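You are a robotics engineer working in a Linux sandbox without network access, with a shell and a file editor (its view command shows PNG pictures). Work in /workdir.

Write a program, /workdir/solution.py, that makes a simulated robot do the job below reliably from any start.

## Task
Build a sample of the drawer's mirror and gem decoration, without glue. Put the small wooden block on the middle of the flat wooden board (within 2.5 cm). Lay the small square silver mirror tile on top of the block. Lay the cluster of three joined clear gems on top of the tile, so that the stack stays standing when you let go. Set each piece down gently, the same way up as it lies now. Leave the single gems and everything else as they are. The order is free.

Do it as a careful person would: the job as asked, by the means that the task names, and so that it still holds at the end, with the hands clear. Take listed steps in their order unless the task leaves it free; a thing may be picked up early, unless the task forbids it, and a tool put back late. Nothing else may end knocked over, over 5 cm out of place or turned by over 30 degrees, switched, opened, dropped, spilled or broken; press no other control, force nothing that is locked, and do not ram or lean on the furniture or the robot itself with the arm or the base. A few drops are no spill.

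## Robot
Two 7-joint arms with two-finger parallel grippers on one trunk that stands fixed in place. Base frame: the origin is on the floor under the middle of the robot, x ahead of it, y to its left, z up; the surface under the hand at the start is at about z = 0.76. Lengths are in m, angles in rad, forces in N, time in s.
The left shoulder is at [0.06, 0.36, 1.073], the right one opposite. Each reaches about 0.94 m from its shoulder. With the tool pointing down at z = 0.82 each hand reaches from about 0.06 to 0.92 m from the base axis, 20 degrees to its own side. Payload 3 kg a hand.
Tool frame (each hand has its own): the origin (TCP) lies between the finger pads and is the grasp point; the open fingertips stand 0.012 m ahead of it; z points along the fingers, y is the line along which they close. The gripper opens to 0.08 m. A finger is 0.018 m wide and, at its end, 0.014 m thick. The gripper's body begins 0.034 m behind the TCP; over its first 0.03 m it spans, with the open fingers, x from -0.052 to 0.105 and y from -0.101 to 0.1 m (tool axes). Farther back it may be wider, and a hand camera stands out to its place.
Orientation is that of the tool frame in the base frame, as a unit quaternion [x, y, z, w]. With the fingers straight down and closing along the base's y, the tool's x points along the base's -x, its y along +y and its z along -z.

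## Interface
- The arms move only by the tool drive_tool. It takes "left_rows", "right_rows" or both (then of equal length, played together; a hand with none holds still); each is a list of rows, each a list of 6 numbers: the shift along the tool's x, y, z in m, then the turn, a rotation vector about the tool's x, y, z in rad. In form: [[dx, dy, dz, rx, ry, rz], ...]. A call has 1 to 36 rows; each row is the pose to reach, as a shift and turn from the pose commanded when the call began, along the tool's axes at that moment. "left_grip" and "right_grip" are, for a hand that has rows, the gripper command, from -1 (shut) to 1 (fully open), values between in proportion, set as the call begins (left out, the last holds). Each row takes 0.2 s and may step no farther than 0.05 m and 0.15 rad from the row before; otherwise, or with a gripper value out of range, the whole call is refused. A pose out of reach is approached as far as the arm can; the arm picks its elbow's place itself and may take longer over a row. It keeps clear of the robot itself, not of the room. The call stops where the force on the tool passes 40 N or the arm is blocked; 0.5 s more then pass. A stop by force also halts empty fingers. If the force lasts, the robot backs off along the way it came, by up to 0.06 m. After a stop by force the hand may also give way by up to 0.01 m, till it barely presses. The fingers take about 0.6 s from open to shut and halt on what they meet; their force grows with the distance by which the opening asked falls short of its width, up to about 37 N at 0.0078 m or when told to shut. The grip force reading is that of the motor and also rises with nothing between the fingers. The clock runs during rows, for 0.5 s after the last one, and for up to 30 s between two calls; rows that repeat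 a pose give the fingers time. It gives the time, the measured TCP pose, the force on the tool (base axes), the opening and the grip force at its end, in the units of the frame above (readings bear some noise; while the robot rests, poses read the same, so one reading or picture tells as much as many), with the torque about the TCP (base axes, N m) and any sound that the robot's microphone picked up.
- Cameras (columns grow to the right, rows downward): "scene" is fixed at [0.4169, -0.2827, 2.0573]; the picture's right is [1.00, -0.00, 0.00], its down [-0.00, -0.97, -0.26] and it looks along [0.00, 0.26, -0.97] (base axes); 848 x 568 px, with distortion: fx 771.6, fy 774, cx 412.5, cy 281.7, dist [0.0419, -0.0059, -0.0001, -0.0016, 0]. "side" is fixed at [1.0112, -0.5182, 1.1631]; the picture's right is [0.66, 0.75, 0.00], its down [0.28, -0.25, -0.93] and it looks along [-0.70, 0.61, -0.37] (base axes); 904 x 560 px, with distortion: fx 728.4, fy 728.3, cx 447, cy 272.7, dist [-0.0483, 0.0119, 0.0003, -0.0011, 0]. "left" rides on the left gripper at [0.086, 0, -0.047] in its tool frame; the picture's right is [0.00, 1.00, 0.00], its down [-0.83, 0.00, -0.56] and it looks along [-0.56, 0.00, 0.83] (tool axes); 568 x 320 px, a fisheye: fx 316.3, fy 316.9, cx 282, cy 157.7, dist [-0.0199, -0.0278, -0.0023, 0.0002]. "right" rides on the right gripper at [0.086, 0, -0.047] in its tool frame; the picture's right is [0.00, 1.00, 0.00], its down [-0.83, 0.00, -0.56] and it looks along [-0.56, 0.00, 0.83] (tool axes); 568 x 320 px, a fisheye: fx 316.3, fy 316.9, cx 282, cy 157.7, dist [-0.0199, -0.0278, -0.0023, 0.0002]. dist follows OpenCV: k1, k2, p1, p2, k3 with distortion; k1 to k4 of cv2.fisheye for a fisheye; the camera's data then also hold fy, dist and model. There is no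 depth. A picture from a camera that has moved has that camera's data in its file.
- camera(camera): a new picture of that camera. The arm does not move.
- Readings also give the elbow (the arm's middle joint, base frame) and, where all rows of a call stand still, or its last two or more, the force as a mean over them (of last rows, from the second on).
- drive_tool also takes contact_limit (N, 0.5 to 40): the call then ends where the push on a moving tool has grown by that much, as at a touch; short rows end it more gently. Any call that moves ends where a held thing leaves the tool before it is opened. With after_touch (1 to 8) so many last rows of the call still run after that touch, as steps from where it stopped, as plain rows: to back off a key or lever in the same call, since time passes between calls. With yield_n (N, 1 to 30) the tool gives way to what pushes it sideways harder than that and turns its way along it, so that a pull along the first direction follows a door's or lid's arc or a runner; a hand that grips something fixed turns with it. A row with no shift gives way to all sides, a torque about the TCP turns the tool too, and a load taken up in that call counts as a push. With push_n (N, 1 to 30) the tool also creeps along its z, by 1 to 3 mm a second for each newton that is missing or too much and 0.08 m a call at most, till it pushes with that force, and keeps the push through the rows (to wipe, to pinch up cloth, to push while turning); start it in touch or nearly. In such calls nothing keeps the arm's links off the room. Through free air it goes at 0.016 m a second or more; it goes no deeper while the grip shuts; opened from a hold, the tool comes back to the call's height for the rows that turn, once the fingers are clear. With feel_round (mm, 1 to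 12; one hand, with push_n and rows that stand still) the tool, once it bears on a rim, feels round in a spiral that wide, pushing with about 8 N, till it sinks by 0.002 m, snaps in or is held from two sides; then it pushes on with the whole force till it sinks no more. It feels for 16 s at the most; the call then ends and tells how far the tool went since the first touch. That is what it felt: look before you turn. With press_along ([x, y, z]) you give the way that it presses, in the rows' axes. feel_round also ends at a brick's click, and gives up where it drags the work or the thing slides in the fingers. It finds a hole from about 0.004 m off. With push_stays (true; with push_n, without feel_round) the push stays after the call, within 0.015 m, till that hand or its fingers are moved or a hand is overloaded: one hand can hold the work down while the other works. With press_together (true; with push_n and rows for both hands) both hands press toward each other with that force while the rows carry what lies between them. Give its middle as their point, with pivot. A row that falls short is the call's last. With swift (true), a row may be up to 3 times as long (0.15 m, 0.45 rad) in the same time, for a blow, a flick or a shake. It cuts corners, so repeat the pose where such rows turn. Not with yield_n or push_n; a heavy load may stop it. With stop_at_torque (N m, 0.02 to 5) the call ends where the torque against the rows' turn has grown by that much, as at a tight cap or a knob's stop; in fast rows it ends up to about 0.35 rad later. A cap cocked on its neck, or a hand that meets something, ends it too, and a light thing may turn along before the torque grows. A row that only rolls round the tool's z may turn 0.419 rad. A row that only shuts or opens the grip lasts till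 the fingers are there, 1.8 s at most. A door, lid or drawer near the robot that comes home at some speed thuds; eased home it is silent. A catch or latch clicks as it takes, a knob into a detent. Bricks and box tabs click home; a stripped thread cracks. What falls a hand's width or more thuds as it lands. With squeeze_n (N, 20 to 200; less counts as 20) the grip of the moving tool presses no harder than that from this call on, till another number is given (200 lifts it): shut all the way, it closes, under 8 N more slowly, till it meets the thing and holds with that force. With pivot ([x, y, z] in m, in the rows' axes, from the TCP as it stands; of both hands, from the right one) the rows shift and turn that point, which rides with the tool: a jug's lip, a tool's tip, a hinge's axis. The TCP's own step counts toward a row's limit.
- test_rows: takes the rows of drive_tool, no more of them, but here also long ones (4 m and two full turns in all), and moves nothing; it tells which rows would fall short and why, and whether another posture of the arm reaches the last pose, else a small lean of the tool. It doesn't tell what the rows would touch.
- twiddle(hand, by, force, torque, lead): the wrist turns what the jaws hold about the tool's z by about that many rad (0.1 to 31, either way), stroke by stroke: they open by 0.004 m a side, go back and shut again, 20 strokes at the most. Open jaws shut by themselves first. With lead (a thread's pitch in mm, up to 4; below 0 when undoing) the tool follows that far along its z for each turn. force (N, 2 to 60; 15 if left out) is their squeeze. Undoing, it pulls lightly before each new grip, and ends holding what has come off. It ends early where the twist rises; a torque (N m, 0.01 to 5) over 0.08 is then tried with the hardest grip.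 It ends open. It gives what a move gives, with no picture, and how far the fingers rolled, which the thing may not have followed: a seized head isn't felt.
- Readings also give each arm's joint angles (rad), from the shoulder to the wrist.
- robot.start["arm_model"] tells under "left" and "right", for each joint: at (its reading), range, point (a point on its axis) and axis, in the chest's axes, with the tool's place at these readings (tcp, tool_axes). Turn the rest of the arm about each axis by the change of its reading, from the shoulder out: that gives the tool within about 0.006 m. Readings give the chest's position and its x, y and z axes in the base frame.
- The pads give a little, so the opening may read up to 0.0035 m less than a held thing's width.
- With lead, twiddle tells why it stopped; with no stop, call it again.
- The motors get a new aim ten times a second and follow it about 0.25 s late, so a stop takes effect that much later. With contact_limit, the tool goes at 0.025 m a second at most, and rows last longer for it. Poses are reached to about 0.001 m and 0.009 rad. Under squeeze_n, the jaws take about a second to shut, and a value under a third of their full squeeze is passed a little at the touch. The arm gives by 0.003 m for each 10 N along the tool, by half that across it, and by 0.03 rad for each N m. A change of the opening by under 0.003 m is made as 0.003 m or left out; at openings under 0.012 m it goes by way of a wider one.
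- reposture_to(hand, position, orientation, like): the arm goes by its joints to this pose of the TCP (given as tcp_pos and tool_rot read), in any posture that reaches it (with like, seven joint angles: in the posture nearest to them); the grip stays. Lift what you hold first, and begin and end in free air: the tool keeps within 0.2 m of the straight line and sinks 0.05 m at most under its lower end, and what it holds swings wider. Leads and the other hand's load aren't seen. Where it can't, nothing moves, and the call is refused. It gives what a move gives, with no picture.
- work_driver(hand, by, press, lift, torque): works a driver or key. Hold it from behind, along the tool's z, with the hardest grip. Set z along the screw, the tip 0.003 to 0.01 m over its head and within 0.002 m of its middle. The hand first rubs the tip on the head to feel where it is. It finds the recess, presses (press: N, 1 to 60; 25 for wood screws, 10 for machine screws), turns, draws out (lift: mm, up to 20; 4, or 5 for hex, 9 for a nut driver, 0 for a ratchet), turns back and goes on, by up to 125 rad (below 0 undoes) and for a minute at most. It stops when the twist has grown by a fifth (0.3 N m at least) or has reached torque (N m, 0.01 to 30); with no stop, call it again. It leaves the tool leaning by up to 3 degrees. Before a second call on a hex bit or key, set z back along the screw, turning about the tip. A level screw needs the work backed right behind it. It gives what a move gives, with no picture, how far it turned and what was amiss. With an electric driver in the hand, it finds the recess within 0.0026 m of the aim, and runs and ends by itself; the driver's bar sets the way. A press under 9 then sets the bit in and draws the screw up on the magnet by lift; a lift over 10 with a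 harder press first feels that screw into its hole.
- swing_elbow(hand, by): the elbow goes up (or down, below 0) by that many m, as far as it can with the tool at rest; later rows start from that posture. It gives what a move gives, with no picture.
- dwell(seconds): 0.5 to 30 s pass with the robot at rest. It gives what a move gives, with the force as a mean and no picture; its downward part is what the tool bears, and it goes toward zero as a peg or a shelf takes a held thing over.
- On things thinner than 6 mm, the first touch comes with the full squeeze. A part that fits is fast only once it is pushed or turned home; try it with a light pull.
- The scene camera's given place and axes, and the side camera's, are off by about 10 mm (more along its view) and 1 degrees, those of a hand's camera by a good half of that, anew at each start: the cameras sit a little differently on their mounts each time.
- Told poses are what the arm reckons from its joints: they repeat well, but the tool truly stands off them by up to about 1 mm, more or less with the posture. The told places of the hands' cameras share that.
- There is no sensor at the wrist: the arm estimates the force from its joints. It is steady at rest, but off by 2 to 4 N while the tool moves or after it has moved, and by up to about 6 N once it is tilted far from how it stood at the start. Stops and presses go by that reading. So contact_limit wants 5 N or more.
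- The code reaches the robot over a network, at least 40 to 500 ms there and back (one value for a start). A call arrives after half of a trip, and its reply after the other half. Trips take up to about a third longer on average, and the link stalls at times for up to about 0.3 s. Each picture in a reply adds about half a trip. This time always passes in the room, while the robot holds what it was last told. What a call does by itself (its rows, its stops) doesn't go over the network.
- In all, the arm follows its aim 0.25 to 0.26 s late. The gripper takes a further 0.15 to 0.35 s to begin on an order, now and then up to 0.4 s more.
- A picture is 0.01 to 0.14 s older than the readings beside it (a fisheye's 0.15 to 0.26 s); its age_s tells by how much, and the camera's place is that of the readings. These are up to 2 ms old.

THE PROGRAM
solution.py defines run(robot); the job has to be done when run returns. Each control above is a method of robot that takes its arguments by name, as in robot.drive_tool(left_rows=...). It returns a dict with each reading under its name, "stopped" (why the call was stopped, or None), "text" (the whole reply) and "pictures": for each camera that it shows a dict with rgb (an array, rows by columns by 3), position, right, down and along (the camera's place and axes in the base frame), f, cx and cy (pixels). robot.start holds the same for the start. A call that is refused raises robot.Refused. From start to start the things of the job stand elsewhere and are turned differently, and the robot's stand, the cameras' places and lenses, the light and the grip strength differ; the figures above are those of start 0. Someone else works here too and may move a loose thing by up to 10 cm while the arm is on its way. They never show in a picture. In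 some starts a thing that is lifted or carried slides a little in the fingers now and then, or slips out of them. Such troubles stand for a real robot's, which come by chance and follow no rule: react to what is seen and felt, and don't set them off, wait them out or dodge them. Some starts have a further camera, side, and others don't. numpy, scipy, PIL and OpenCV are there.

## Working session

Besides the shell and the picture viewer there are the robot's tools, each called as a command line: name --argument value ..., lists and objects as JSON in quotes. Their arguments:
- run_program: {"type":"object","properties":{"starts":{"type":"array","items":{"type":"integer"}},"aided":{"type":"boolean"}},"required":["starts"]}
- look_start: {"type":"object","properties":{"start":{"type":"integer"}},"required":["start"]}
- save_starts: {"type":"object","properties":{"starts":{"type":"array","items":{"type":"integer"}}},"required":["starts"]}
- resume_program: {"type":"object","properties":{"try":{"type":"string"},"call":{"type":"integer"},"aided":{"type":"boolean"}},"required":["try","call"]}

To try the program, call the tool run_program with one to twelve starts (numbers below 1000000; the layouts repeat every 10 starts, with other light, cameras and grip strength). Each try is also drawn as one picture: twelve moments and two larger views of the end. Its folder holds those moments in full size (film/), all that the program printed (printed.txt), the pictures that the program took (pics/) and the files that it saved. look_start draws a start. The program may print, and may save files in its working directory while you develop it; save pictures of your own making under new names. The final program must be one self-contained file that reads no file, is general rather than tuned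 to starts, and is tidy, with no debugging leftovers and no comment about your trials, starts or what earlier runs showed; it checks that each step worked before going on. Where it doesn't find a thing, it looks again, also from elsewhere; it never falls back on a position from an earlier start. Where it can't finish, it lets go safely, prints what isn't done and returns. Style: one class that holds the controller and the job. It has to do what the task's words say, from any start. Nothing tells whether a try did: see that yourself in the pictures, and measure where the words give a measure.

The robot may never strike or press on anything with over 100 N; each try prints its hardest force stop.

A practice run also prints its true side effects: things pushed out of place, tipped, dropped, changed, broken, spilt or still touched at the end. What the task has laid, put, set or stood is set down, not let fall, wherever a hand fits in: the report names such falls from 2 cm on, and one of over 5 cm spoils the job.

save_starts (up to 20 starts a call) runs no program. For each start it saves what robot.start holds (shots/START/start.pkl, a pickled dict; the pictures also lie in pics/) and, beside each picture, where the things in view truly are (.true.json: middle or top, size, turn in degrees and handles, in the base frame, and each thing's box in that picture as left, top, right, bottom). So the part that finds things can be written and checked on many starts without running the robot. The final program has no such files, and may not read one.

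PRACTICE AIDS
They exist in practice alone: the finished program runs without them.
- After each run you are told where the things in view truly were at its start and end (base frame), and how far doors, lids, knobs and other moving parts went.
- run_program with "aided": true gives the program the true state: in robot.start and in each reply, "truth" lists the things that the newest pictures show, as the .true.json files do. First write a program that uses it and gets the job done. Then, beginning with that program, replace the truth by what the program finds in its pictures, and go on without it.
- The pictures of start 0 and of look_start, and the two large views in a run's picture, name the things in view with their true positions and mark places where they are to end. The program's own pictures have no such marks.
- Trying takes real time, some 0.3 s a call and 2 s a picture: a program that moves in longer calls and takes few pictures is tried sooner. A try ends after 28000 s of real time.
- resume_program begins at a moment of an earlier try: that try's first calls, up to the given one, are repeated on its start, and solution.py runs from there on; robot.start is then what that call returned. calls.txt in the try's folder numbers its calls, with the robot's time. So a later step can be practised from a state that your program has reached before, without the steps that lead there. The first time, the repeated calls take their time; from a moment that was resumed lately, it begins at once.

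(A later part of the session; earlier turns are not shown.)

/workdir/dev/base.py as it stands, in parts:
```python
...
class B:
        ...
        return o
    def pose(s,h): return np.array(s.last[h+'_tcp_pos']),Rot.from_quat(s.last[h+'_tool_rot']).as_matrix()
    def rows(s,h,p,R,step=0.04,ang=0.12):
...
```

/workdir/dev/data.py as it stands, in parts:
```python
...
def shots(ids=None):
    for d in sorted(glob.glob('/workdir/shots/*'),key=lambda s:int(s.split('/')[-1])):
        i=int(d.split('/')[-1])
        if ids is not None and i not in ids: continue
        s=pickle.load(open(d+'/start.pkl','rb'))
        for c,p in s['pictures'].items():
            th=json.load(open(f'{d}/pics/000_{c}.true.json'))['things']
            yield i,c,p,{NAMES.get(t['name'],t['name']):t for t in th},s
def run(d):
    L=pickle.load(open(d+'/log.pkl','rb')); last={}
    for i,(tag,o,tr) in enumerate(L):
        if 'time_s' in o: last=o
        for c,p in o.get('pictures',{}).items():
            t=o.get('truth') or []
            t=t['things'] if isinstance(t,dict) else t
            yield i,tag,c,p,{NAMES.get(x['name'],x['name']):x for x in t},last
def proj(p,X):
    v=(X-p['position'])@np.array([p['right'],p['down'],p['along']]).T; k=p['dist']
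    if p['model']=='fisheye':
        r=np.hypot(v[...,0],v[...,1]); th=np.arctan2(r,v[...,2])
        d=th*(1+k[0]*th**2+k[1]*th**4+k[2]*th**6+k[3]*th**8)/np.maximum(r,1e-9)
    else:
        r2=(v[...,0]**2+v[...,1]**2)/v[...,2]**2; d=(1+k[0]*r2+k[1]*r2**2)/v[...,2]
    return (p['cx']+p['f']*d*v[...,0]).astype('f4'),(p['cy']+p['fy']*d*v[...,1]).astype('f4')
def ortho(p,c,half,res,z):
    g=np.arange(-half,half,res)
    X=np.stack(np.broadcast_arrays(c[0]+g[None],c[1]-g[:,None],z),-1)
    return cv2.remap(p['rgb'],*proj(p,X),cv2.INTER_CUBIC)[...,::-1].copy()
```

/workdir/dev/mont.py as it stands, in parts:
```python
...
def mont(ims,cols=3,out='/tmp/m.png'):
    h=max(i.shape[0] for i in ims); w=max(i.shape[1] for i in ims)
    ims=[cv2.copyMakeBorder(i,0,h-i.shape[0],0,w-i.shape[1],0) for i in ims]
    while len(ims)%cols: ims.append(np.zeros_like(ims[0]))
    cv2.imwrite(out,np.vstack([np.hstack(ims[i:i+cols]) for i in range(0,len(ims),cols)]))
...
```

View /tmp/m.png

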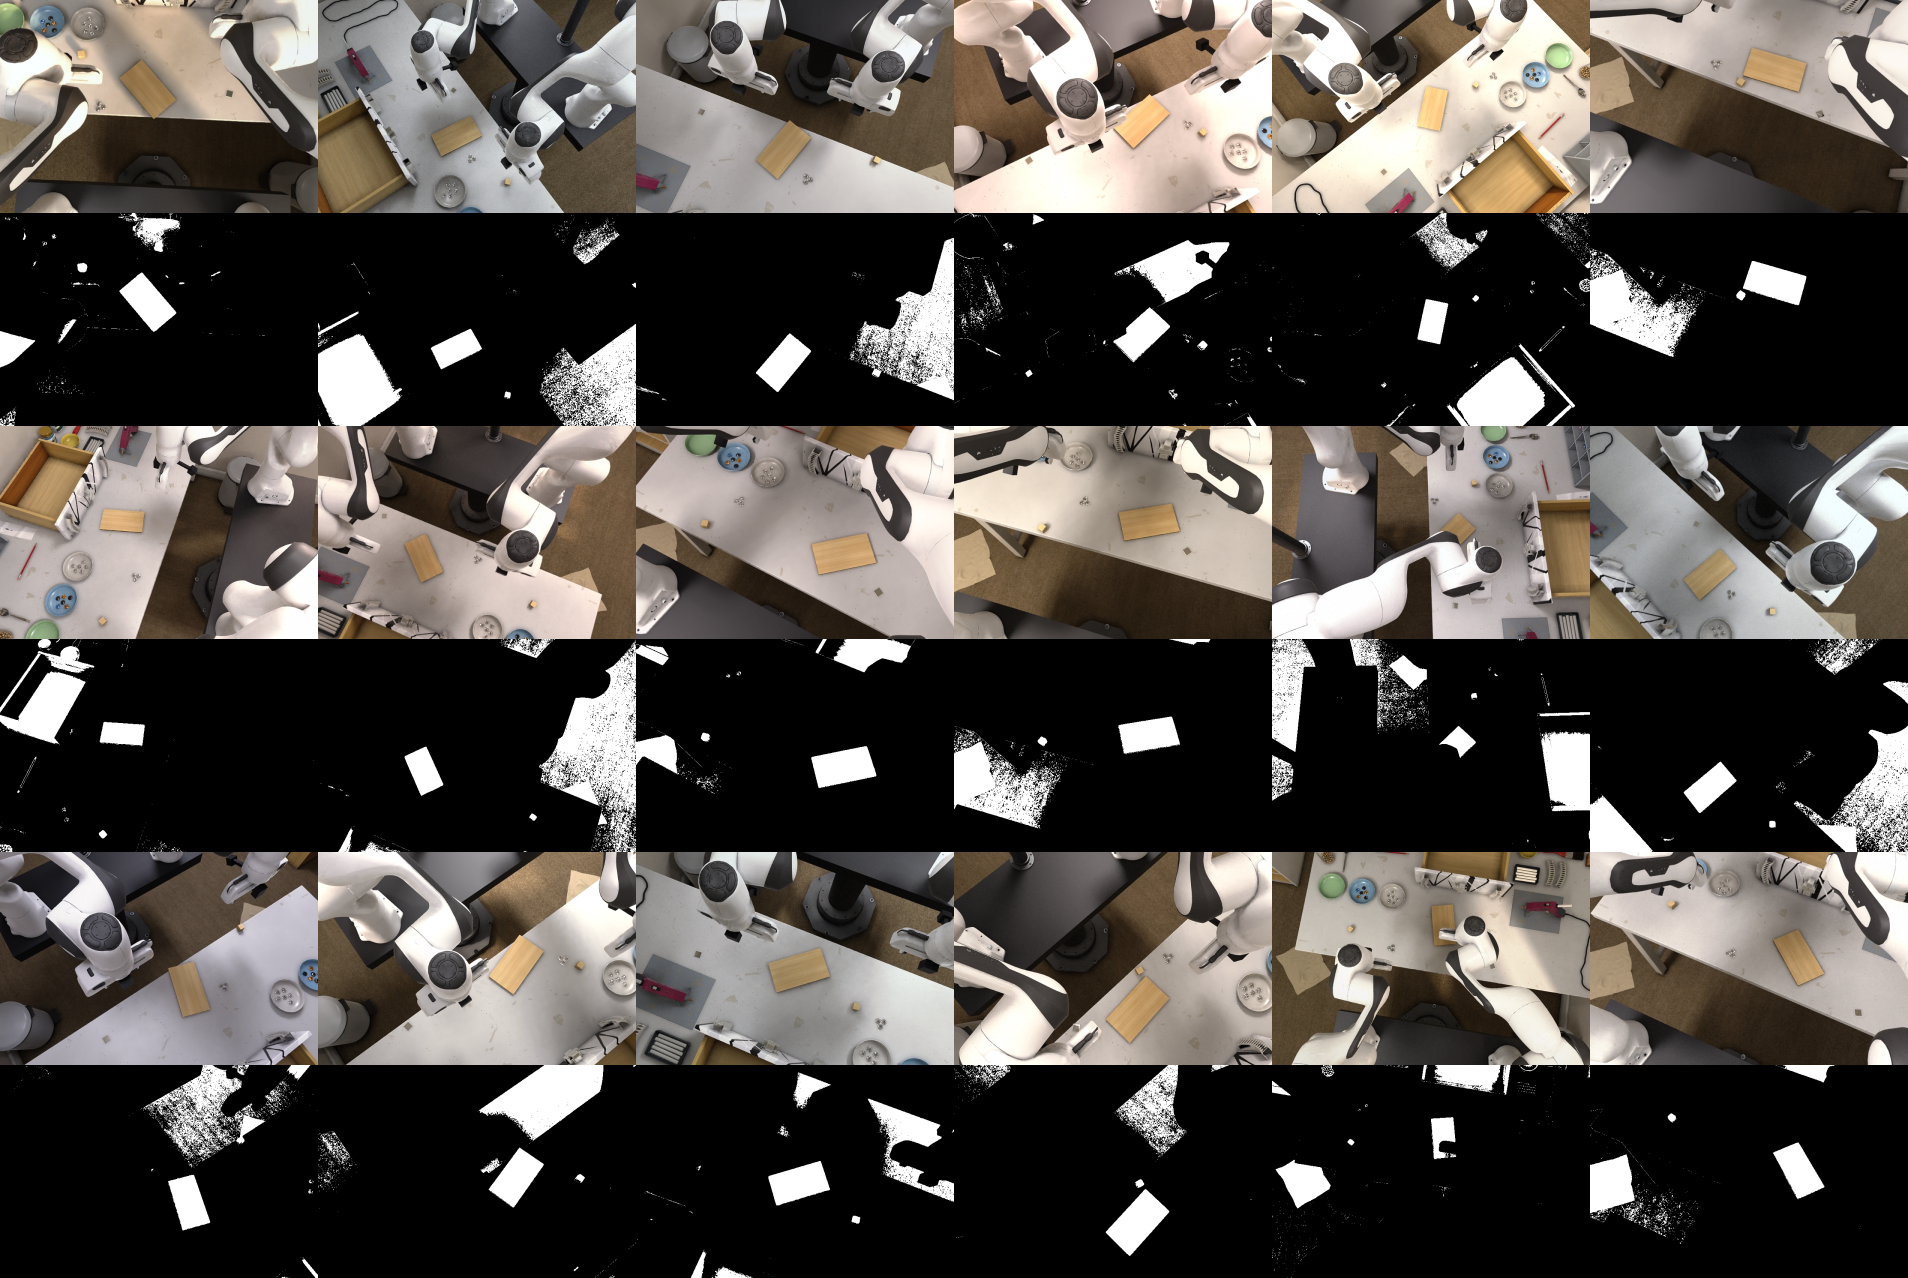

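```bash
cd /workdir; cat > dev/v1.py <<'EOF'
from types import SimpleNamespace
import cv2
import numpy as np
from scipy.optimize import least_squares
from scipy.spatial.transform import Rotation
TABLE=0.76
BOARD=np.array([0.200,0.110,0.009])
class V:
    def __init__(self): self.mount={}
    def make_view(self, picture, camera, state=None):
        rgb = picture["rgb"].astype(np.float32)
        red, green, blue = np.moveaxis(np.log(rgb + 16), 2, 0)
        light, warm = (red + green + blue) / 3, red - blue
        bright = light > np.percentile(light, 60)
        view = SimpleNamespace(
            camera=camera, lens=picture, size=rgb.shape[1::-1],
            told=(np.array([picture[k] for k in ("right", "down", "along")]), np.array(picture["position"])),
            colour=np.dstack([light - np.median(light[bright]), warm - np.percentile(warm[bright], 15), green - (red + blue) / 2]),
            yellow=rgb[..., 0] - rgb[..., 2], free=np.ones(light.shape, np.float32), slopes={})
        view.axes, view.origin = view.told
        view.free[:2] = view.free[-2:] = view.free[:, :2] = view.free[:, -2:] = 0
        if camera in ('left','right'):
            self.remount(view, self.mount.get(camera, np.zeros(6)))
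            tcp=np.array(state[camera+'_tcp_pos']); R=Rotation.from_quat(state[camera+'_tool_rot']).as_matrix(); w=state[camera+'_width']
            m=0.001 if camera in self.mount else 0.006
            for side in (-1,1):
                box=np.array([(x,side*(w/2+y),z) for x in (-0.009-m,0.009+m) for y,z in ((-m,0.012+m),(0.014+m,0.012+m),(0.034+m,-0.03),(-m,-0.03))])
                cv2.fillConvexPoly(view.free,cv2.convexHull(np.round(self.project(view,tcp+box@R.T)).astype(np.int32)),0)
        return view
    @staticmethod
    def remount(view, mount):
        axes, origin = view.told
        view.axes = Rotation.from_rotvec(mount[:3]).as_matrix() @ axes
        view.origin = origin + mount[3:] @ axes
    @staticmethod
    def project(view, points):
        x, y, z = np.moveaxis(((points - view.origin) @ view.axes.T).astype(np.float32), -1, 0)
        lens = view.lens; k = [float(v) for v in lens["dist"]]
        if lens["model"] == "fisheye":
            r = np.maximum(np.hypot(x, y), 1e-9)
            a = np.minimum(np.arctan2(r, z), 1.3)
            s = a * a
            gain = a * (1 + s * (k[0] + s * (k[1] + s * (k[2] + s * k[3])))) / r
        else:
            z = np.maximum(z, 1e-3)
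            s = np.minimum((x * x + y * y) / (z * z), 1)
            gain = (1 + s * (k[0] + s * k[1])) / z
        return np.stack([lens["cx"] + lens["f"] * gain * x, lens["cy"] + lens["fy"] * gain * y], -1)
    @staticmethod
    def sample(image, pixels):
        flat = pixels.reshape(-1, 2).astype(np.float32)
        padded = np.pad(flat, ((0, -len(flat) % 512), (0, 0))).reshape(-1, 512, 2)
        values = cv2.remap(image, padded, None, cv2.INTER_LINEAR)
        return values.reshape(-1, *image.shape[2:])[:len(flat)].reshape(*pixels.shape[:-1], *image.shape[2:])
    def plan(self, view, centre, reach, cell, z):
        n=np.round(np.broadcast_to(reach,2)/cell).astype(int)
        x,y=np.meshgrid(centre[0]+cell*np.arange(-n[0],n[0]+1),centre[1]+cell*np.arange(-n[1],n[1]+1))
        grid=np.dstack([x,y,np.full_like(x,z)])
        px=self.project(view,grid)
        return grid,self.sample(view.colour,px),(self.sample(view.free,px)>0.99).astype(np.float32)
    @staticmethod
    def woodiness(colour):
        return np.clip((colour[...,1]-0.1)/0.25,0,1)*np.clip((colour[...,0]+1.15)/0.4,0,1)
    @staticmethod
    def mean_over(values, seen, shape):
        shape=shape.astype(np.float32)/shape.sum()
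        f=lambda a: cv2.filter2D(a,-1,shape,borderType=cv2.BORDER_CONSTANT)
        share=f(seen)
        return f(values*seen)/np.maximum(share,0.5)
    def search_board(self, view, centre, reach):
        cell=0.004
        grid,colour,seen=self.plan(view,centre,np.add(reach,0.13),cell,TABLE+BOARD[2])
        wood=self.woodiness(colour)
        x,y=np.meshgrid(*[cell*np.arange(-34,35)]*2)
        best=(-1,None)
        for yaw in np.radians(np.arange(0,180,5)):
            u,v=x*np.cos(yaw)+y*np.sin(yaw),y*np.cos(yaw)-x*np.sin(yaw)
            out=np.maximum(abs(u)-BOARD[0]/2,abs(v)-BOARD[1]/2)
            score=self.mean_over(wood,seen,out<0)-self.mean_over(wood,seen,(out>0)&(out<0.02))
            i=np.unravel_index(score.argmax(),score.shape)
            if score[i]>best[0]: best=(score[i],np.array([*grid[i][:2],yaw]))
        return best
    @staticmethod
    def board_sides(pose):
        a=pose[2]+np.arange(4)*np.pi/2
        return np.c_[np.cos(a),np.sin(a)],np.tile(BOARD[:2]/2,2)
    def board_rim(self, view, pose, slack):
        normals,half=self.board_sides(pose)
        side=np.repeat(np.arange(4),[20,36,20,36])
        t=np.concatenate([np.linspace(-0.92,0.92,n) for n in (20,36,20,36)])
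        base=pose[:2]+normals[side]*half[side,None]+normals[(side+1)%4]*(t*half[(side+1)%4])[:,None]
        steps=np.arange(-slack-0.003,slack+0.003,0.0002)
        xy=base[:,None]+steps[:,None]*normals[side][:,None]
        points=np.dstack([xy,np.full(xy.shape[:2],TABLE+BOARD[2])])
        px=self.project(view,points)
        line=cv2.GaussianBlur(self.sample(cv2.GaussianBlur(view.yellow,(0,0),0.8),px),(13,1),2)
        drop=(line[:,:-8]-line[:,8:])*(self.sample(cv2.erode(view.free,np.ones((7,7))),px)[:,4:-4]>0.99)
        at=drop.argmax(1); k=np.arange(len(at))
        good=(drop[k,at]>12)&(at>5)&(at<drop.shape[1]-6)
        found=points[k,at+4][good]
        return (found-view.origin)@view.axes.T,side[good]
    def rim_misfit(self, view, pose, rays, side):
        d=rays@view.axes
        xy=view.origin[:2]+d[:,:2]*((TABLE+BOARD[2]-view.origin[2])/d[:,2:])
        normals,half=self.board_sides(pose)
        return ((xy-pose[:2])*normals[side]).sum(1)-half[side]
    def fit_board(self, view, pose, slacks=(0.012,0.004)):
        for slack in slacks:
            rays,side=self.board_rim(view,pose,slack)
            if len(side)<20: return None
            guess=pose
            fit=least_squares(lambda p:np.r_[self.rim_misfit(view,p,rays,side)/0.001,(p-guess)*[50,50,5]],pose,loss='soft_l1',x_scale=[0.01,0.01,0.1])
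            pose=fit.x
        e=self.rim_misfit(view,pose,rays,side)
        return pose,np.bincount(side[abs(e)<0.001],minlength=4),np.median(abs(e))
    def solve_mount(self, views, poses):
        p=np.r_[np.zeros(6),poses[0]]
        rims=[self.board_rim(v,q,0.008) for v,q in zip(views,poses)]
        def misfit(p):
            for v in views: self.remount(v,p[:6])
            return [self.rim_misfit(v,p[6:],*r) for v,r in zip(views,rims)]
        for slack in (0.002,0.002,None):
            p=least_squares(lambda p:np.r_[np.concatenate(misfit(p))/0.0005,p[:3]/0.01,p[3:6]/0.007],p,loss='soft_l1',x_scale=0.01).x
            e=misfit(p)
            if slack: rims=[self.board_rim(v,p[6:],slack) for v in views]
        return p[:6],p[6:],[(len(x),np.median(abs(x))) for x in e]
EOF
cat > dev/t1.py <<'EOF'
import sys,time; sys.path.insert(0,'dev')
from data import *; from v1 import *
np.set_printoptions(precision=2,suppress=True,linewidth=160)
v=V(); out=[]
for i,c,p,t,s in shots():
    if c!='scene': continue
    w=v.make_view(p,c); sc,pose=v.search_board(w,(0.58,0),(0.3,0.45)); f=v.fit_board(w,pose)
    out.append('%d:%.2f/%d'%(i,sc,1000*np.linalg.norm(f[0][:2]-t['board']['centre'][:2])) if 'board' in t else f'{i}:hidden')
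print(' '.join(out))
M={}
for d in sorted(glob.glob('runs/003*')):
    for h in('left','right'):
        vs=[];ps=[]
        for i,tag,c,p,t,l in run(d):
            if c==h and tag.startswith('cal'):
                w=v.make_view(p,c,l); b=t['board']; sc,pose=v.search_board(w,b['centre'],0.1); f=v.fit_board(w,pose)
                q=f[0]; 
                if ps: q[2]=ps[0][2]+(q[2]-ps[0][2]+np.pi/2)%np.pi-np.pi/2
                vs.append(w); ps.append(q)
        t0=time.time(); m,q,e=v.solve_mount(vs,ps); M[d,h]=m
        print(d,h,np.degrees(m[:3]),m[3:]*1000,'err',(q[:2]-b['centre'][:2])*1000,round((np.degrees(q[2])-b['yaw']+90)%180-90,1),[(n,round(x*1000,2)) for n,x in np.array(e).tolist()],round(time.time()-t0,2))
pickle.dump(M,open('dev/mounts.pkl','wb'))
EOF
python3 dev/t1.py
```

```text
Traceback (most recent call last):
  File "/workdir/dev/t1.py", line 8, in <module>
    out.append('%d:%.2f/%d'%(i,sc,1000*np.linalg.norm(f[0][:2]-t['board']['centre'][:2])) if 'board' in t else f'{i}:hidden')
                                                      ~^^^
TypeError: 'NoneType' object is not subscriptable
```

```bash
cd /workdir; sed -i 's/1000\*np.linalg.norm(f\[0\]\[:2\]-t/1000*np.linalg.norm((f[0] if f else pose)[:2]-t/' dev/t1.py; python3 dev/t1.py
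```

```text
0:0.76/500 1:0.94/8 2:0.81/15 3:0.92/4 4:0.93/25 5:0.95/9 6:0.93/20 7:0.63/23 8:0.87/10 9:0.79/6 10:0.89/15 11:0.91/17 12:0.90/9 13:0.93/7 14:0.89/15 15:0.88/21 16:0.77/23 17:0.84/28 18:0.95/7 19:0.86/7 20:0.84/7 21:0.93/15 22:0.94/11 23:0.64/36 24:0.88/20 25:0.86/18 26:0.94/46 27:0.91/20 28:0.93/5 29:0.95/18 30:0.79/507 31:0.88/10 32:0.96/11 33:0.92/22 34:0.93/15 35:0.89/19 36:0.75/351 37:0.90/10 38:0.92/19 39:0.88/15
runs/003_start0 left [-0.07  0.43  0.27] [-1.47 -0.34  1.26] err [ 0.36 -0.48] -0.6 [(107.0, 0.21), (112.0, 0.4), (99.0, 0.19), (88.0, 0.14)] 0.11
runs/003_start0 right [-0.23  0.22 -0.17] [-3.58 -3.42 -5.08] err [0.37 1.58] -0.4 [(111.0, 0.22), (112.0, 0.39), (104.0, 0.19), (89.0, 0.18)] 0.11
runs/003_start1 left [ 0.21  0.01 -0.38] [-6.45 -4.9  13.2 ] err [-0.08  0.85] -0.4 [(99.0, 0.18), (106.0, 0.19), (112.0, 0.21), (84.0, 0.02)] 0.11
runs/003_start1 right [ 0.2 -0.8 -0.1] [ 3.82  3.02 -4.83] err [-1.37 -0.26] -0.6 [(102.0, 0.02), (98.0, 0.16), (112.0, 0.19), (82.0, 0.02)] 0.08
runs/003_start2 left [ 0.2   0.14 -0.1 ] [ 1.59  2.08 -4.01] err [0.08 0.2 ] -0.7 [(105.0, 0.17), (103.0, 0.03), (112.0, 0.22), (83.0, 0.04)] 0.11
runs/003_start2 right [0.13 0.34 0.02] [ 3.7   7.4  -3.54] err [-1.34 -0.09] -0.4 [(99.0, 0.02), (101.0, 0.19), (112.0, 0.21), (81.0, 0.01)] 0.12
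runs/003_start3 left [-0.51  0.23  0.22] [ 1.98 -2.65 -3.98] err [-0.24 -0.88] -0.1 [(112.0, 0.38), (102.0, 0.2), (110.0, 0.22), (106.0, 0.23)] 0.11
runs/003_start3 right [-0.09  0.92 -1.45] [-1.18  2.9  -5.83] err [0.52 1.82] -1.2 [(112.0, 0.21), (98.0, 0.19), (103.0, 0.2), (110.0, 0.4)] 0.06
runs/003_start4 left [ 0.38 -0.25 -0.11] [-5.64  0.61  6.27] err [-0.99  0.07] 0.0 [(108.0, 0.18), (90.0, 0.2), (112.0, 0.37), (93.0, 0.02)] 0.1
runs/003_start4 right [0.11 0.28 0.37] [ 1.49  4.89 -0.93] err [ 0.22 -1.68] 0.2 [(108.0, 0.2), (90.0, 0.19), (112.0, 0.23), (93.0, 0.05)] 0.12
```

```bash
cd /workdir; cat > dev/v2.py <<'EOF'
from v1 import *
HEIGHT={'block':0.024,'tile':0.002,'cluster':0.006}
PERIOD={'block':np.pi/2,'tile':np.pi/2,'cluster':2*np.pi/3}
GEM_R,GEM_OUT=0.010,0.0118
class V2(V):
    @staticmethod
    def outline(piece):
        """Edges as (start, end, normal a, normal b): seen when either face is turned to the camera."""
        edges=[]
        up=np.array([0,0,1.])
        if piece=='cluster':
            for g in np.arange(3)*2*np.pi/3:
                a=g+np.radians(np.linspace(-120,120,9))
                ring=np.c_[GEM_OUT*np.cos(g)+GEM_R*np.cos(a),GEM_OUT*np.sin(g)+GEM_R*np.sin(a),np.full(9,0.001)]
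                edges+=[(p,q,up,up) for p,q in zip(ring[:-1],ring[1:])]
            return np.array(edges)
        for k in range(4):
            n=np.array([np.cos(k*np.pi/2),np.sin(k*np.pi/2),0]); t=np.cross(up,n)
            def side(half,z,a,b): 
                m=n*half+up*z
                edges.append((m-t*half*0.9,m,a,b)); edges.append((m,m+t*half*0.9,a,b))
            if piece=='block':
                side(0.011,0.024,up,up); side(0.011,0,n,n)
                c=(n+t)*0.011
                edges.append((c+up*0.002,c+up*0.022,n,t))
            else:
                side(0.012,0.001,up,up); side(0.0106,0.002,up,up)
        return np.array(edges)
    def slopes(self, view, blur):
        blur=2**(np.round(2*np.log2(max(blur,0.7)))/2)
        if blur not in view.slopes:
            soft=cv2.GaussianBlur(view.colour,(0,0),blur)
            gain=2.5*np.hypot(blur,1)/2
            view.slopes[blur]=[cv2.Sobel(soft,-1,*d,ksize=1)*np.float32(gain) for d in((1,0),(0,1))]
        return view.slopes[blur]
    def grain(self, view):
        if not hasattr(view,'grain'):
            gx,gy=self.slopes(view,0.7)
            view.grain=np.clip(np.hypot(gx[...,0],gy[...,0])/0.2,0,1)
        return view.grain
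    @staticmethod
    def placed(points, poses):
        c,s=np.cos(poses[:,3]),np.sin(poses[:,3]); o,z=np.ones_like(c),np.zeros_like(c)
        R=np.array([[c,s,z],[-s,c,z],[z,z,o]]).transpose(2,0,1)
        return (points.reshape(-1,3)@R+poses[:,None,:3]).reshape(len(poses),*points.shape)
    def match(self, view, piece, poses, blur, detail=False):
        model=self.outline(piece)
        edges=self.placed(model,poses)
        ends=self.project(view,edges[:,:,:2])
        eye=view.origin-edges[:,:,0]
        facing=((edges[:,:,2:]-poses[:,None,None,:3])*eye[:,:,None]).sum(-1).max(-1)>0.05*np.linalg.norm(eye,axis=-1)
        run=ends[:,:,1]-ends[:,:,0]; length=np.linalg.norm(run,axis=-1)+1e-6
        n=4 if piece!='cluster' else 2
        px=ends[:,:,:1]+run[:,:,None]*((np.arange(n,dtype=np.float32)+0.5)/n)[:,None]
        scale=view.lens['f']/np.linalg.norm(view.origin-poses[0,:3])
        gx,gy=self.slopes(view,blur*scale)
        across=(self.sample(gx,px).mean(2)*run[...,1:]-self.sample(gy,px).mean(2)*run[...,:1])/length[...,None]
        e=np.linalg.norm(across,axis=-1)
        w=facing*(self.sample(view.free,px).min(2)>0.99)*np.minimum(length/(0.008*scale),1)
        s=np.log1p(np.minimum(e,0.5)/0.03)/np.log1p(0.5/0.03)
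        total=(facing*np.minimum(length/(0.008*scale),1)).sum(1)
        score=((s*w).sum(1)+0.3*(total-w.sum(1)))/total
        if piece=='cluster':
            g=np.arange(3)*2*np.pi/3; a=g[:,None]+np.radians(np.linspace(-100,100,9))
            def ring(r,z): return np.dstack([GEM_OUT*np.cos(g)[:,None]+r*np.cos(a),GEM_OUT*np.sin(g)[:,None]+r*np.sin(a),np.full(a.shape,z)]).reshape(-1,3)
            def mean(points):
                px=self.project(view,self.placed(points,poses)); f=self.sample(view.free,px)>0.99
                return (self.sample(cv2.GaussianBlur(self.grain(view),(0,0),max(0.5,blur*scale)),px)*f).sum(1)/np.maximum(f.sum(1),1)
            inside=mean(np.r_[ring(0.008,0.002),ring(0.004,0.004)]); outside=mean(ring(0.0135,0.001))
            score=0.5*score+0.5*(inside-outside)
        if detail: return e,w,score
        return score
    def fit(self, view, piece, guess, reach, turn=None):
        def grid(centre,reach,step,turn,dturn):
            d=np.arange(-round(reach/step),round(reach/step)+1)*step
            a=np.arange(-round(turn/dturn),round(turn/dturn)+1)*dturn
            return centre+np.stack(np.meshgrid(d,d,[0],a),-1).reshape(-1,4)
        poses=grid(np.array(guess),reach,0.0015,PERIOD[piece]/2 if turn is None else turn,0.13)
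        score=self.match(view,piece,poses,0.001)
        best=(-1,None)
        for _ in range(3):
            pose=poses[score.argmax()]
            score[np.linalg.norm((poses-pose)*[1,1,0,0.01],axis=1)<0.0028]=-1
            for step,blur in((0.0006,0.0005),(0.0002,0.0003)):
                near=grid(pose,2*step,step,2*step/0.014,step/0.014)
                s=self.match(view,piece,near,blur); pose=near[s.argmax()]
            if s.max()>best[0]: best=(s.max(),pose)
        return best
    def candidates(self, view, piece, centre, reach, level, count=3):
        cell=0.001 if view.camera in('left','right') else 0.0015
        grid,colour,seen=self.plan(view,centre,np.add(reach,0.04),cell,level+HEIGHT[piece]/2)
        k=int(0.04/cell); x,y=np.meshgrid(*[cell*np.arange(-k,k+1)]*2); r=np.hypot(x,y)
        soft=cv2.GaussianBlur(colour,(0,0),0.8)
        gx,gy=cv2.Sobel(soft,-1,1,0,ksize=1),cv2.Sobel(soft,-1,0,1,ksize=1)
        seen=cv2.erode(seen,np.ones((5,5)))
        wood=self.woodiness(colour)
        grain=np.clip(np.hypot(gx[...,0],gy[...,0])/0.12,0,1)
        if piece=='block':
            score=self.mean_over(wood,seen,r<0.011)-self.mean_over(wood,seen,(r>0.027)&(r<0.037))
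        elif piece=='cluster':
            score=self.mean_over(grain*(1-wood),seen,r<0.018)-self.mean_over(grain,seen,(r>0.026)&(r<0.038))
        else:
            score=np.zeros_like(seen)
            k=int(0.015/cell); xs,ys=np.meshgrid(*[cell*np.arange(-k,k+1)]*2)
            for yaw in np.radians(np.arange(0,90,10)):
                total=0
                for a in (yaw,yaw+np.pi/2):
                    c,s=np.cos(a),np.sin(a)
                    u,v=xs*c+ys*s,ys*c-xs*s
                    across=(gx*np.float32(c)+gy*np.float32(s))*seen[...,None]
                    line=(np.exp(-0.5*(u/(0.5*cell))**2)*(abs(v)<0.009)).astype(np.float32)
                    e=np.linalg.norm(cv2.filter2D(across,-1,line/line.sum()),axis=2)
                    e=np.log1p(np.minimum(cv2.dilate(e,np.ones((2,2))),0.2)/0.01)
                    for sign in(-1,1):
                        total=total+1/(0.2+cv2.warpAffine(e,np.array([[1,0,sign*c*0.011/cell],[0,1,sign*s*0.011/cell]]),e.shape[::-1]))
                score=np.maximum(score,4/total/3.2)
            score=score-self.mean_over(grain,seen,(r>0.02)&(r<0.032))-self.mean_over(wood,seen,r<0.009)*0.5
        score[(abs(grid[...,:2]-centre[:2])>reach).any(-1)|(seen<1)]=-1
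        out=[]
        for _ in range(count):
            i=np.unravel_index(score.argmax(),score.shape)
            out.append((score[i],grid[i][:2].copy()))
            score[np.linalg.norm(grid[...,:2]-grid[i][:2],axis=-1)<0.025]=-1
        return out
EOF
cat > dev/t2.py <<'EOF'
import sys,time; sys.path.insert(0,'dev')
from data import *; from v2 import *
np.set_printoptions(precision=2,suppress=True,linewidth=160)
v=V2()
for piece in('block','tile','cluster'):
  out=[]
  for i,c,p,t,s in shots():
    if c!='scene' or piece not in t: continue
    w=v.make_view(p,c); t0=time.time(); cs=v.candidates(w,piece,np.array([0.58,0]),np.array([0.33,0.62]),0.76,6)
    d=[np.linalg.norm(x-t[piece]['centre'][:2]) for _,x in cs]; k=int(np.argmin(d))
    out.append('%d:%s'%(i,('#%d %.2f/%.2f'%(k,cs[k][0],cs[0 if k else 1][0])) if d[k]<0.05 else 'MISS'))
  print(piece,time.time()-t0,' | '.join(out))
EOF
python3 dev/t2.py
```

```text
block 0.34944891929626465 0:#0 1.00/0.71 | 1:#0 1.00/0.62 | 2:#0 0.77/0.60 | 3:#0 1.00/0.62 | 4:#0 1.00/0.63 | 5:#0 0.83/0.63 | 6:#0 0.99/0.62 | 7:#0 1.00/0.79 | 8:#0 1.00/0.72 | 9:#0 0.90/0.63 | 10:#0 1.00/0.68 | 11:#0 0.85/0.66 | 12:#0 0.83/0.62 | 13:#0 1.00/0.63 | 14:#0 1.00/0.78 | 15:#0 0.87/0.82 | 16:#0 0.95/0.77 | 17:#0 1.00/0.67 | 18:#0 1.00/0.73 | 19:#0 0.75/0.63 | 20:#0 0.75/0.62 | 21:#0 0.99/0.62 | 22:#0 0.66/0.63 | 23:#1 0.74/0.75 | 24:#0 0.96/0.70 | 25:#0 0.92/0.65 | 26:#0 1.00/0.67 | 27:#0 1.00/0.63 | 28:#0 1.00/0.64 | 29:#0 0.93/0.63 | 30:#0 1.00/0.70 | 31:#0 1.00/0.78 | 32:#1 0.73/0.79 | 33:#0 1.00/0.79 | 34:#0 1.00/0.74 | 35:#1 0.92/0.97 | 36:#0 0.98/0.69 | 37:#0 1.00/0.63 | 38:#0 1.00/0.63 | 39:#0 0.98/0.62
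tile 2.201660633087158 0:#4 0.67/0.75 | 1:MISS | 2:#1 0.78/0.79 | 3:MISS | 4:#0 0.84/0.79 | 5:#3 0.70/0.77 | 6:#0 0.78/0.77 | 7:#0 0.90/0.70 | 8:MISS | 9:#0 0.78/0.76 | 10:#0 0.88/0.78 | 11:MISS | 12:#2 0.64/0.67 | 13:MISS | 14:#0 0.79/0.68 | 15:MISS | 16:MISS | 17:MISS | 18:#0 0.85/0.79 | 19:#1 0.77/0.81 | 20:#1 0.72/0.75 | 21:#1 0.77/0.84 | 22:#0 0.83/0.77 | 23:MISS | 24:#4 0.65/0.84 | 25:MISS | 26:#2 0.70/0.72 | 27:#0 0.88/0.80 | 28:#1 0.83/0.85 | 29:#1 0.81/0.82 | 30:#0 0.85/0.73 | 31:#0 0.72/0.67 | 32:#0 0.91/0.77 | 33:#3 0.68/0.86 | 34:#0 0.76/0.72 | 35:#5 0.62/0.76 | 36:#2 0.73/0.87 | 37:#0 0.78/0.77 | 38:#0 0.85/0.76 | 39:#3 0.74/0.79
cluster 0.376986026763916 0:#0 0.69/0.53 | 1:#0 0.73/0.51 | 2:#0 0.67/0.52 | 3:#0 0.77/0.53 | 4:#0 0.84/0.58 | 5:#0 0.77/0.57 | 6:#0 0.86/0.65 | 7:#0 0.78/0.54 | 8:#0 0.71/0.70 | 9:#0 0.81/0.47 | 10:#0 0.64/0.54 | 11:#0 0.72/0.54 | 12:#0 0.69/0.51 | 13:#0 0.76/0.52 | 14:#0 0.79/0.56 | 15:#0 0.75/0.57 | 16:#0 0.71/0.52 | 17:#0 0.69/0.53 | 18:#0 0.75/0.53 | 19:#0 0.75/0.58 | 20:#0 0.50/0.44 | 21:#0 0.70/0.59 | 22:#0 0.82/0.67 | 23:MISS | 24:#0 0.72/0.53 | 25:#0 0.78/0.68 | 26:#0 0.78/0.61 | 27:#0 0.75/0.52 | 28:#0 0.78/0.58 | 29:#0 0.80/0.57 | 30:#0 0.65/0.49 | 31:#0 0.79/0.43 | 32:#0 0.72/0.51 | 33:#0 0.70/0.58 | 34:#0 0.85/0.53 | 35:#0 0.74/0.57 | 36:#0 0.84/0.57 | 37:#0 0.73/0.55 | 38:#0 0.80/0.53 | 39:#0 0.83/0.57
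```

```bash
cd /workdir; cat > dev/t3.py <<'EOF'
import sys,time; sys.path.insert(0,'dev')
from data import *; from v2 import *; from mont import mont
v=V2(); ims=[]
for i,c,p,t,s in shots([0,1,3,8,11,13,15,16,17,23,25]):
    if c!='scene': continue
    w=v.make_view(p,c); cs=v.candidates(w,'tile',np.array([0.58,0]),np.array([0.33,0.62]),0.76,8)
    cs=v.candidates(w,'tile',np.array(t['tile']['centre']),0.03,0.76,1)+cs
    for sc,x in cs:
        im=ortho(p,x,0.05,0.001,0.761); cv2.putText(im,'%d %.2f'%(i,sc),(2,10),0,0.35,(0,0,255)); ims.append(im)
mont(ims,9)
EOF
python3 dev/t3.py
```

```text
(no output)
```

View /tmp/m.png

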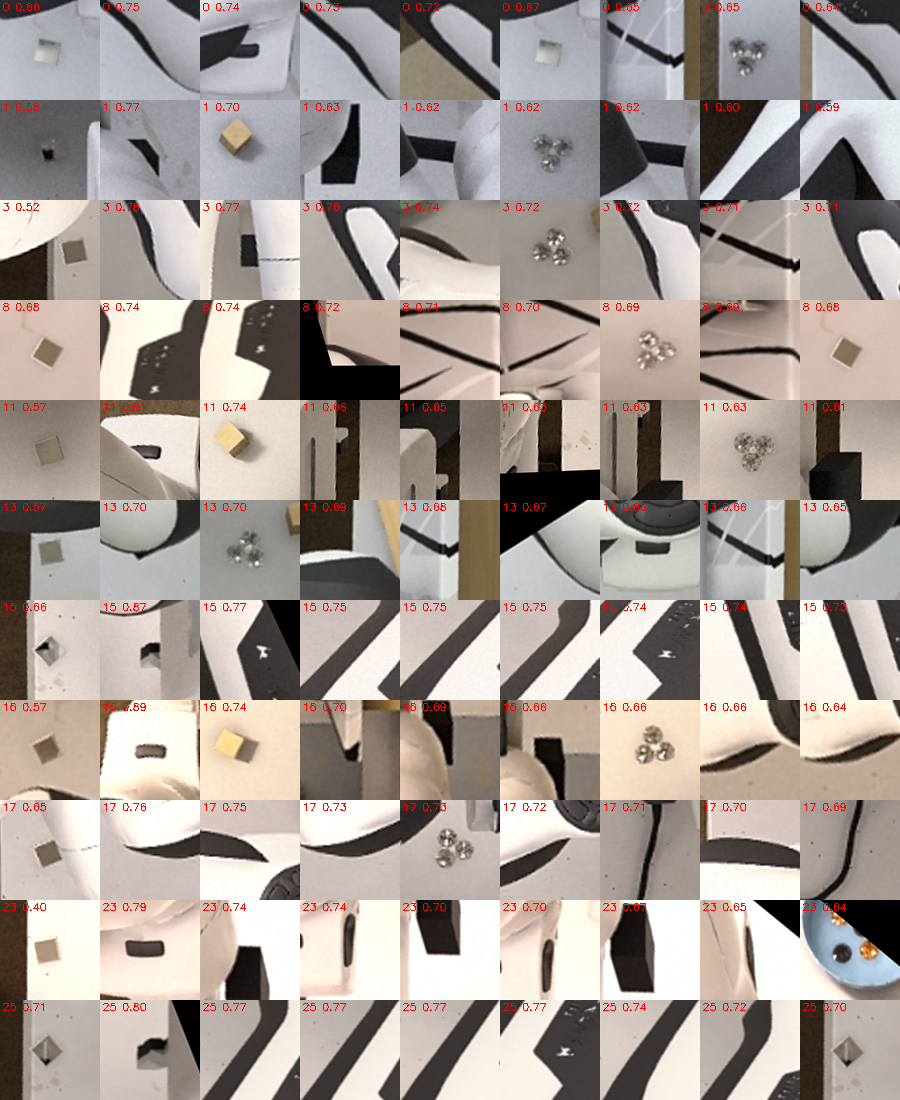

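```bash
cd /workdir; python3 - <<'EOF'
s=open('dev/v2.py').read()
s=s.replace("""                    e=np.linalg.norm(cv2.filter2D(across,-1,line/line.sum()),axis=2)
""","""                    along=np.linalg.norm(gy*np.float32(c)-gx*np.float32(s),axis=2)
                    e=np.maximum(np.linalg.norm(cv2.filter2D(across,-1,line/line.sum()),axis=2)-0.7*cv2.filter2D(along,-1,line/line.sum()),0)
""")
s=s.replace("""            score=score-self.mean_over(grain,seen,(r>0.02)&(r<0.032))-self.mean_over(wood,seen,r<0.009)*0.5
""","""            score=score-self.mean_over(wood,seen,r<0.009)*0.5
            score=score-0.5*self.mean_over(np.maximum(grain,colour[...,0]<-0.9),seen,(r>0.02)&(r<0.032))
""")
open('dev/v2.py','w').write(s)
EOF
sed -i "s/for piece in('block','tile','cluster'):/for piece in sys.argv[1:]:/" dev/t2.py; python3 dev/t2.py tile
cat > dev/t4.py <<'EOF'
import sys,time; sys.path.insert(0,'dev')
from data import *; from v2 import *; from mont import mont
np.set_printoptions(precision=1,suppress=True,linewidth=160)
M=pickle.load(open('dev/mounts.pkl','rb')); v=V2(); res={}; rng=np.random.default_rng(0)
def centroid(t):
    a=np.radians(t['yaw']); return np.array(t['centre'][:2])+0.00295*np.array([np.cos(a+np.pi/2),np.sin(a+np.pi/2)])
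for d in sorted(glob.glob('runs/003*')):
    v.mount={h:M[d,h] for h in('left','right')}
    for i,tag,c,p,t,l in run(d):
        piece={'blk':'block','til':'tile','gem':'cluster'}.get(tag[:3])
        if not piece or piece not in t or t[piece]['tilt']>5 or t[piece]['centre'][2]<0.7: continue
        w=v.make_view(p,c,l); x=t[piece]; c0=centroid(x) if piece=='cluster' else np.array(x['centre'][:2]); y0=np.radians(x['yaw']-90)
        z=x['centre'][2]-HEIGHT[piece]/2
        t0=time.time(); sc,q=v.fit(w,piece,[*(c0+rng.uniform(-0.005,0.005,2)),z,rng.uniform(0,6)],0.008); dt=time.time()-t0
        fs=[v.fit(w,piece,[*(c0+o),z,0],0.008)[0] for o in([0,0.045],[-0.04,0])] if tag[3:] in('90','80','done') else []
        P=PERIOD[piece]
        res.setdefault(tag,[]).append('%s:%.2f(%.1f %.1f %d)%s'%(d[-1],sc,*(1000*(q[:2]-c0)),np.degrees((q[3]-y0+P/2)%P-P/2),'/%.2f'%max(fs) if fs else ''))
for k,r in res.items(): print(k,' '.join(r[:8]))
print(dt)
EOF
python3 dev/t4.py
```

```text
tile 2.6585636138916016 0:MISS | 1:MISS | 2:#0 0.80/0.66 | 3:MISS | 4:#0 0.86/0.85 | 5:#0 0.80/0.68 | 6:#2 0.74/0.83 | 7:#0 0.94/0.79 | 8:#2 0.71/0.78 | 9:#0 0.81/0.72 | 10:#0 0.92/0.84 | 11:MISS | 12:#2 0.65/0.71 | 13:#5 0.65/0.76 | 14:#0 0.82/0.75 | 15:#1 0.77/0.90 | 16:MISS | 17:#3 0.74/0.77 | 18:#0 0.88/0.70 | 19:#2 0.81/0.82 | 20:#1 0.76/0.76 | 21:#0 0.85/0.85 | 22:#0 0.86/0.77 | 23:MISS | 24:#2 0.67/0.77 | 25:#0 0.84/0.83 | 26:#3 0.72/0.82 | 27:#0 0.90/0.81 | 28:#0 0.86/0.77 | 29:#0 0.84/0.80 | 30:#0 0.88/0.78 | 31:#0 0.74/0.70 | 32:#0 0.92/0.73 | 33:#0 0.77/0.72 | 34:#0 0.79/0.68 | 35:#1 0.69/0.70 | 36:#0 0.81/0.76 | 37:#0 0.82/0.77 | 38:#0 0.88/0.78 | 39:#1 0.79/0.79
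blk90 0:0.89(1.2 -0.6 0)/0.18 1:0.88(0.2 1.2 0)/0.18 2:0.84(0.9 0.2 0)/0.39 3:0.85(1.6 -0.3 0)/0.28 4:0.86(-0.3 0.4 0)/0.24
blk83 0:0.86(0.8 -0.3 0) 1:0.89(0.4 1.3 0) 2:0.84(1.2 0.2 0) 3:0.85(1.0 -1.0 0) 3:0.88(1.4 -0.5 0) 4:0.85(0.2 -0.1 0)
blk80 0:0.88(1.5 -0.1 0)/0.28 1:0.90(1.0 1.7 0)/0.39 2:0.84(1.2 -0.5 -1)/0.33 3:0.83(1.3 -0.3 0)/0.29 4:0.79(0.4 0.0 0)/0.30
blkgrip 0:0.45(0.8 1.1 0) 1:0.44(0.9 2.6 3) 2:0.46(2.3 1.7 3) 3:0.48(2.1 -1.7 -1) 4:0.44(-0.1 2.3 1)
blklift 0:0.47(1.4 0.9 0) 1:0.42(1.5 1.0 0) 2:0.47(1.1 1.8 1) 3:0.48(1.7 -0.6 -2) 4:0.42(0.5 0.1 -1)
blkover5 0:0.48(1.1 0.5 2) 1:0.51(1.0 2.0 6) 2:0.49(2.3 1.9 2) 3:0.53(-0.8 -1.2 0) 4:0.45(0.3 2.3 -1)
blkover0 0:0.47(0.6 1.2 0) 1:0.52(0.5 2.8 11) 2:0.49(2.0 1.3 4) 3:0.41(3.2 -2.5 -9) 4:0.45(0.9 -3.4 0)
blkset 0:0.37(0.8 -3.5 -1) 1:0.51(1.6 1.6 5) 2:0.40(4.0 -0.0 5) 3:0.30(-7.1 -10.8 8) 4:0.40(0.9 -3.6 1)
blkup 0:0.73(1.0 -0.3 0) 1:0.85(0.9 0.3 0) 2:0.71(0.8 0.4 0) 3:0.32(5.7 -4.3 -1) 4:0.65(0.1 -0.1 0)
blkdone 0:0.88(0.9 -0.2 -1)/0.31 1:0.91(0.5 0.7 0)/0.35 2:0.90(1.3 0.8 -1)/0.27 3:0.83(1.2 -0.9 0)/0.30 4:0.84(0.2 0.0 0)/0.27
til90 0:0.85(0.9 1.0 0)/0.20 0:0.78(1.0 1.8 0)/0.35 0:0.79(1.2 1.7 1)/0.35 1:0.69(-0.3 -1.1 0)/0.35 1:0.72(-0.7 -1.1 1)/0.33 1:0.68(-0.7 -0.5 2)/0.34 2:0.88(-0.4 0.3 0)/0.11 3:0.70(2.9 2.2 -1)/0.41
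til83 0:0.63(0.8 2.2 0) 0:0.64(-9.6 0.6 9) 0:0.62(-8.3 2.3 -14) 1:0.77(-0.4 -1.3 0) 1:0.78(0.2 -1.0 0) 1:0.78(-0.5 -1.0 0) 2:0.82(1.1 -1.1 0) 3:0.72(3.4 3.2 -3)
til80 0:0.57(1.2 1.4 0)/0.17 0:0.74(1.2 1.3 0)/0.32 0:0.74(1.1 1.0 0)/0.32 1:0.79(-0.3 -1.2 0)/0.44 1:0.80(-0.4 -1.0 0)/0.44 1:0.81(-0.5 -0.9 0)/0.42 2:0.53(0.0 0.1 0)/0.17 3:0.75(3.0 2.2 -1)/0.38
tilgrip 0:0.63(2.4 1.8 -1) 0:0.50(1.6 1.9 -12) 0:0.57(-1.4 1.1 0) 0:0.50(1.2 3.9 -31) 1:0.59(-2.3 -1.8 0) 1:0.54(1.7 -3.9 -37) 1:0.61(-2.5 -1.5 0) 2:0.70(-0.0 0.1 -1)
tillift 0:0.55(1.4 1.5 4) 2:0.60(0.9 -1.2 -7) 3:0.53(3.8 1.7 1) 3:0.53(2.1 2.5 7) 4:0.64(2.3 -2.3 6)
gem90 0:0.69(0.2 0.0 0)/0.30 1:0.60(-0.5 1.0 0)/0.14 2:0.74(-0.0 0.3 0)/0.13 2:0.66(0.1 0.5 -1)/0.16 3:0.61(0.1 -0.1 0)/0.15 4:0.74(-1.1 -0.4 0)/0.16 4:0.75(-0.8 0.2 0)/0.14
gem83 0:0.69(0.3 0.3 0) 1:0.58(-0.1 0.8 0) 2:0.68(0.1 0.4 0) 2:0.66(0.5 0.6 1) 3:0.58(1.4 -1.3 0) 4:0.72(-0.6 -0.3 0) 4:0.72(-0.1 -0.0 0)
gem80 0:0.66(0.6 -0.6 0)/0.23 1:0.60(1.7 -0.1 4)/0.13 2:0.69(1.4 0.5 -3)/0.12 2:0.71(1.2 -0.1 0)/0.14 3:0.64(1.4 -1.4 -4)/0.13 4:0.69(-0.4 -0.1 0)/0.15 4:0.70(0.3 -0.1 0)/0.14
gemgrip 0:0.49(0.8 -2.7 -3) 1:0.54(-0.1 1.9 12) 2:0.68(1.7 0.6 0) 2:0.57(2.1 -0.3 -1) 3:0.47(2.1 1.9 -3) 4:0.66(0.1 -0.6 0) 4:0.55(0.7 -1.9 -1)
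gemlift 0:0.50(-3.5 -3.0 0) 1:0.51(-1.6 2.4 15) 2:0.60(1.7 0.1 -4) 3:0.60(2.2 0.7 2) 4:0.66(-0.1 -0.6 0) 4:0.52(-3.3 -1.4 -12)
gemover5 0:0.50(-0.9 -1.8 -12) 1:0.33(-0.2 -6.0 57) 2:0.63(1.4 0.3 2) 3:0.63(1.8 -2.1 -2) 4:0.15(-13.4 -6.4 -30) 4:0.57(0.6 -0.3 0)
gemover0 0:0.51(-4.6 -1.7 -20) 1:0.48(-8.1 -3.2 3) 2:0.59(2.4 1.8 -2) 3:0.57(-0.3 -0.1 -5) 4:0.56(-0.8 -1.9 2)
gemset 0:0.57(-5.3 -1.9 -18) 1:0.55(0.3 1.4 0) 2:0.58(1.4 1.3 -4) 3:0.58(2.5 1.5 -8) 4:0.55(0.8 -2.8 2)
gemup 0:0.63(2.5 -0.2 0) 1:0.69(0.2 1.5 1) 2:0.66(1.2 -0.0 0) 3:0.62(0.5 -0.4 1) 4:0.64(-0.4 0.3 0)
gemdone 0:0.59(0.3 0.3 0)/0.27 1:0.67(0.3 1.3 0)/0.26 2:0.71(0.7 0.7 -1)/0.18 3:0.64(1.0 0.2 0)/0.20 4:0.71(-0.2 0.0 0)/0.17
tilover5 2:0.61(-0.9 -1.2 -9) 3:0.60(1.5 2.6 0) 4:0.63(2.1 -1.4 0)
tilover0 2:0.70(-0.8 -0.4 0) 3:0.30(-12.6 -8.2 0) 4:0.64(1.4 -1.2 -1)
tilset 2:0.72(-0.8 0.8 -1) 4:0.69(2.3 -1.3 -1)
tilup 2:0.75(-0.7 0.2 0) 4:0.73(2.0 -2.4 0)
tildone 2:0.89(-0.1 0.3 0)/0.28 4:0.90(2.4 -3.3 0)/0.31
0.13049983978271484
```

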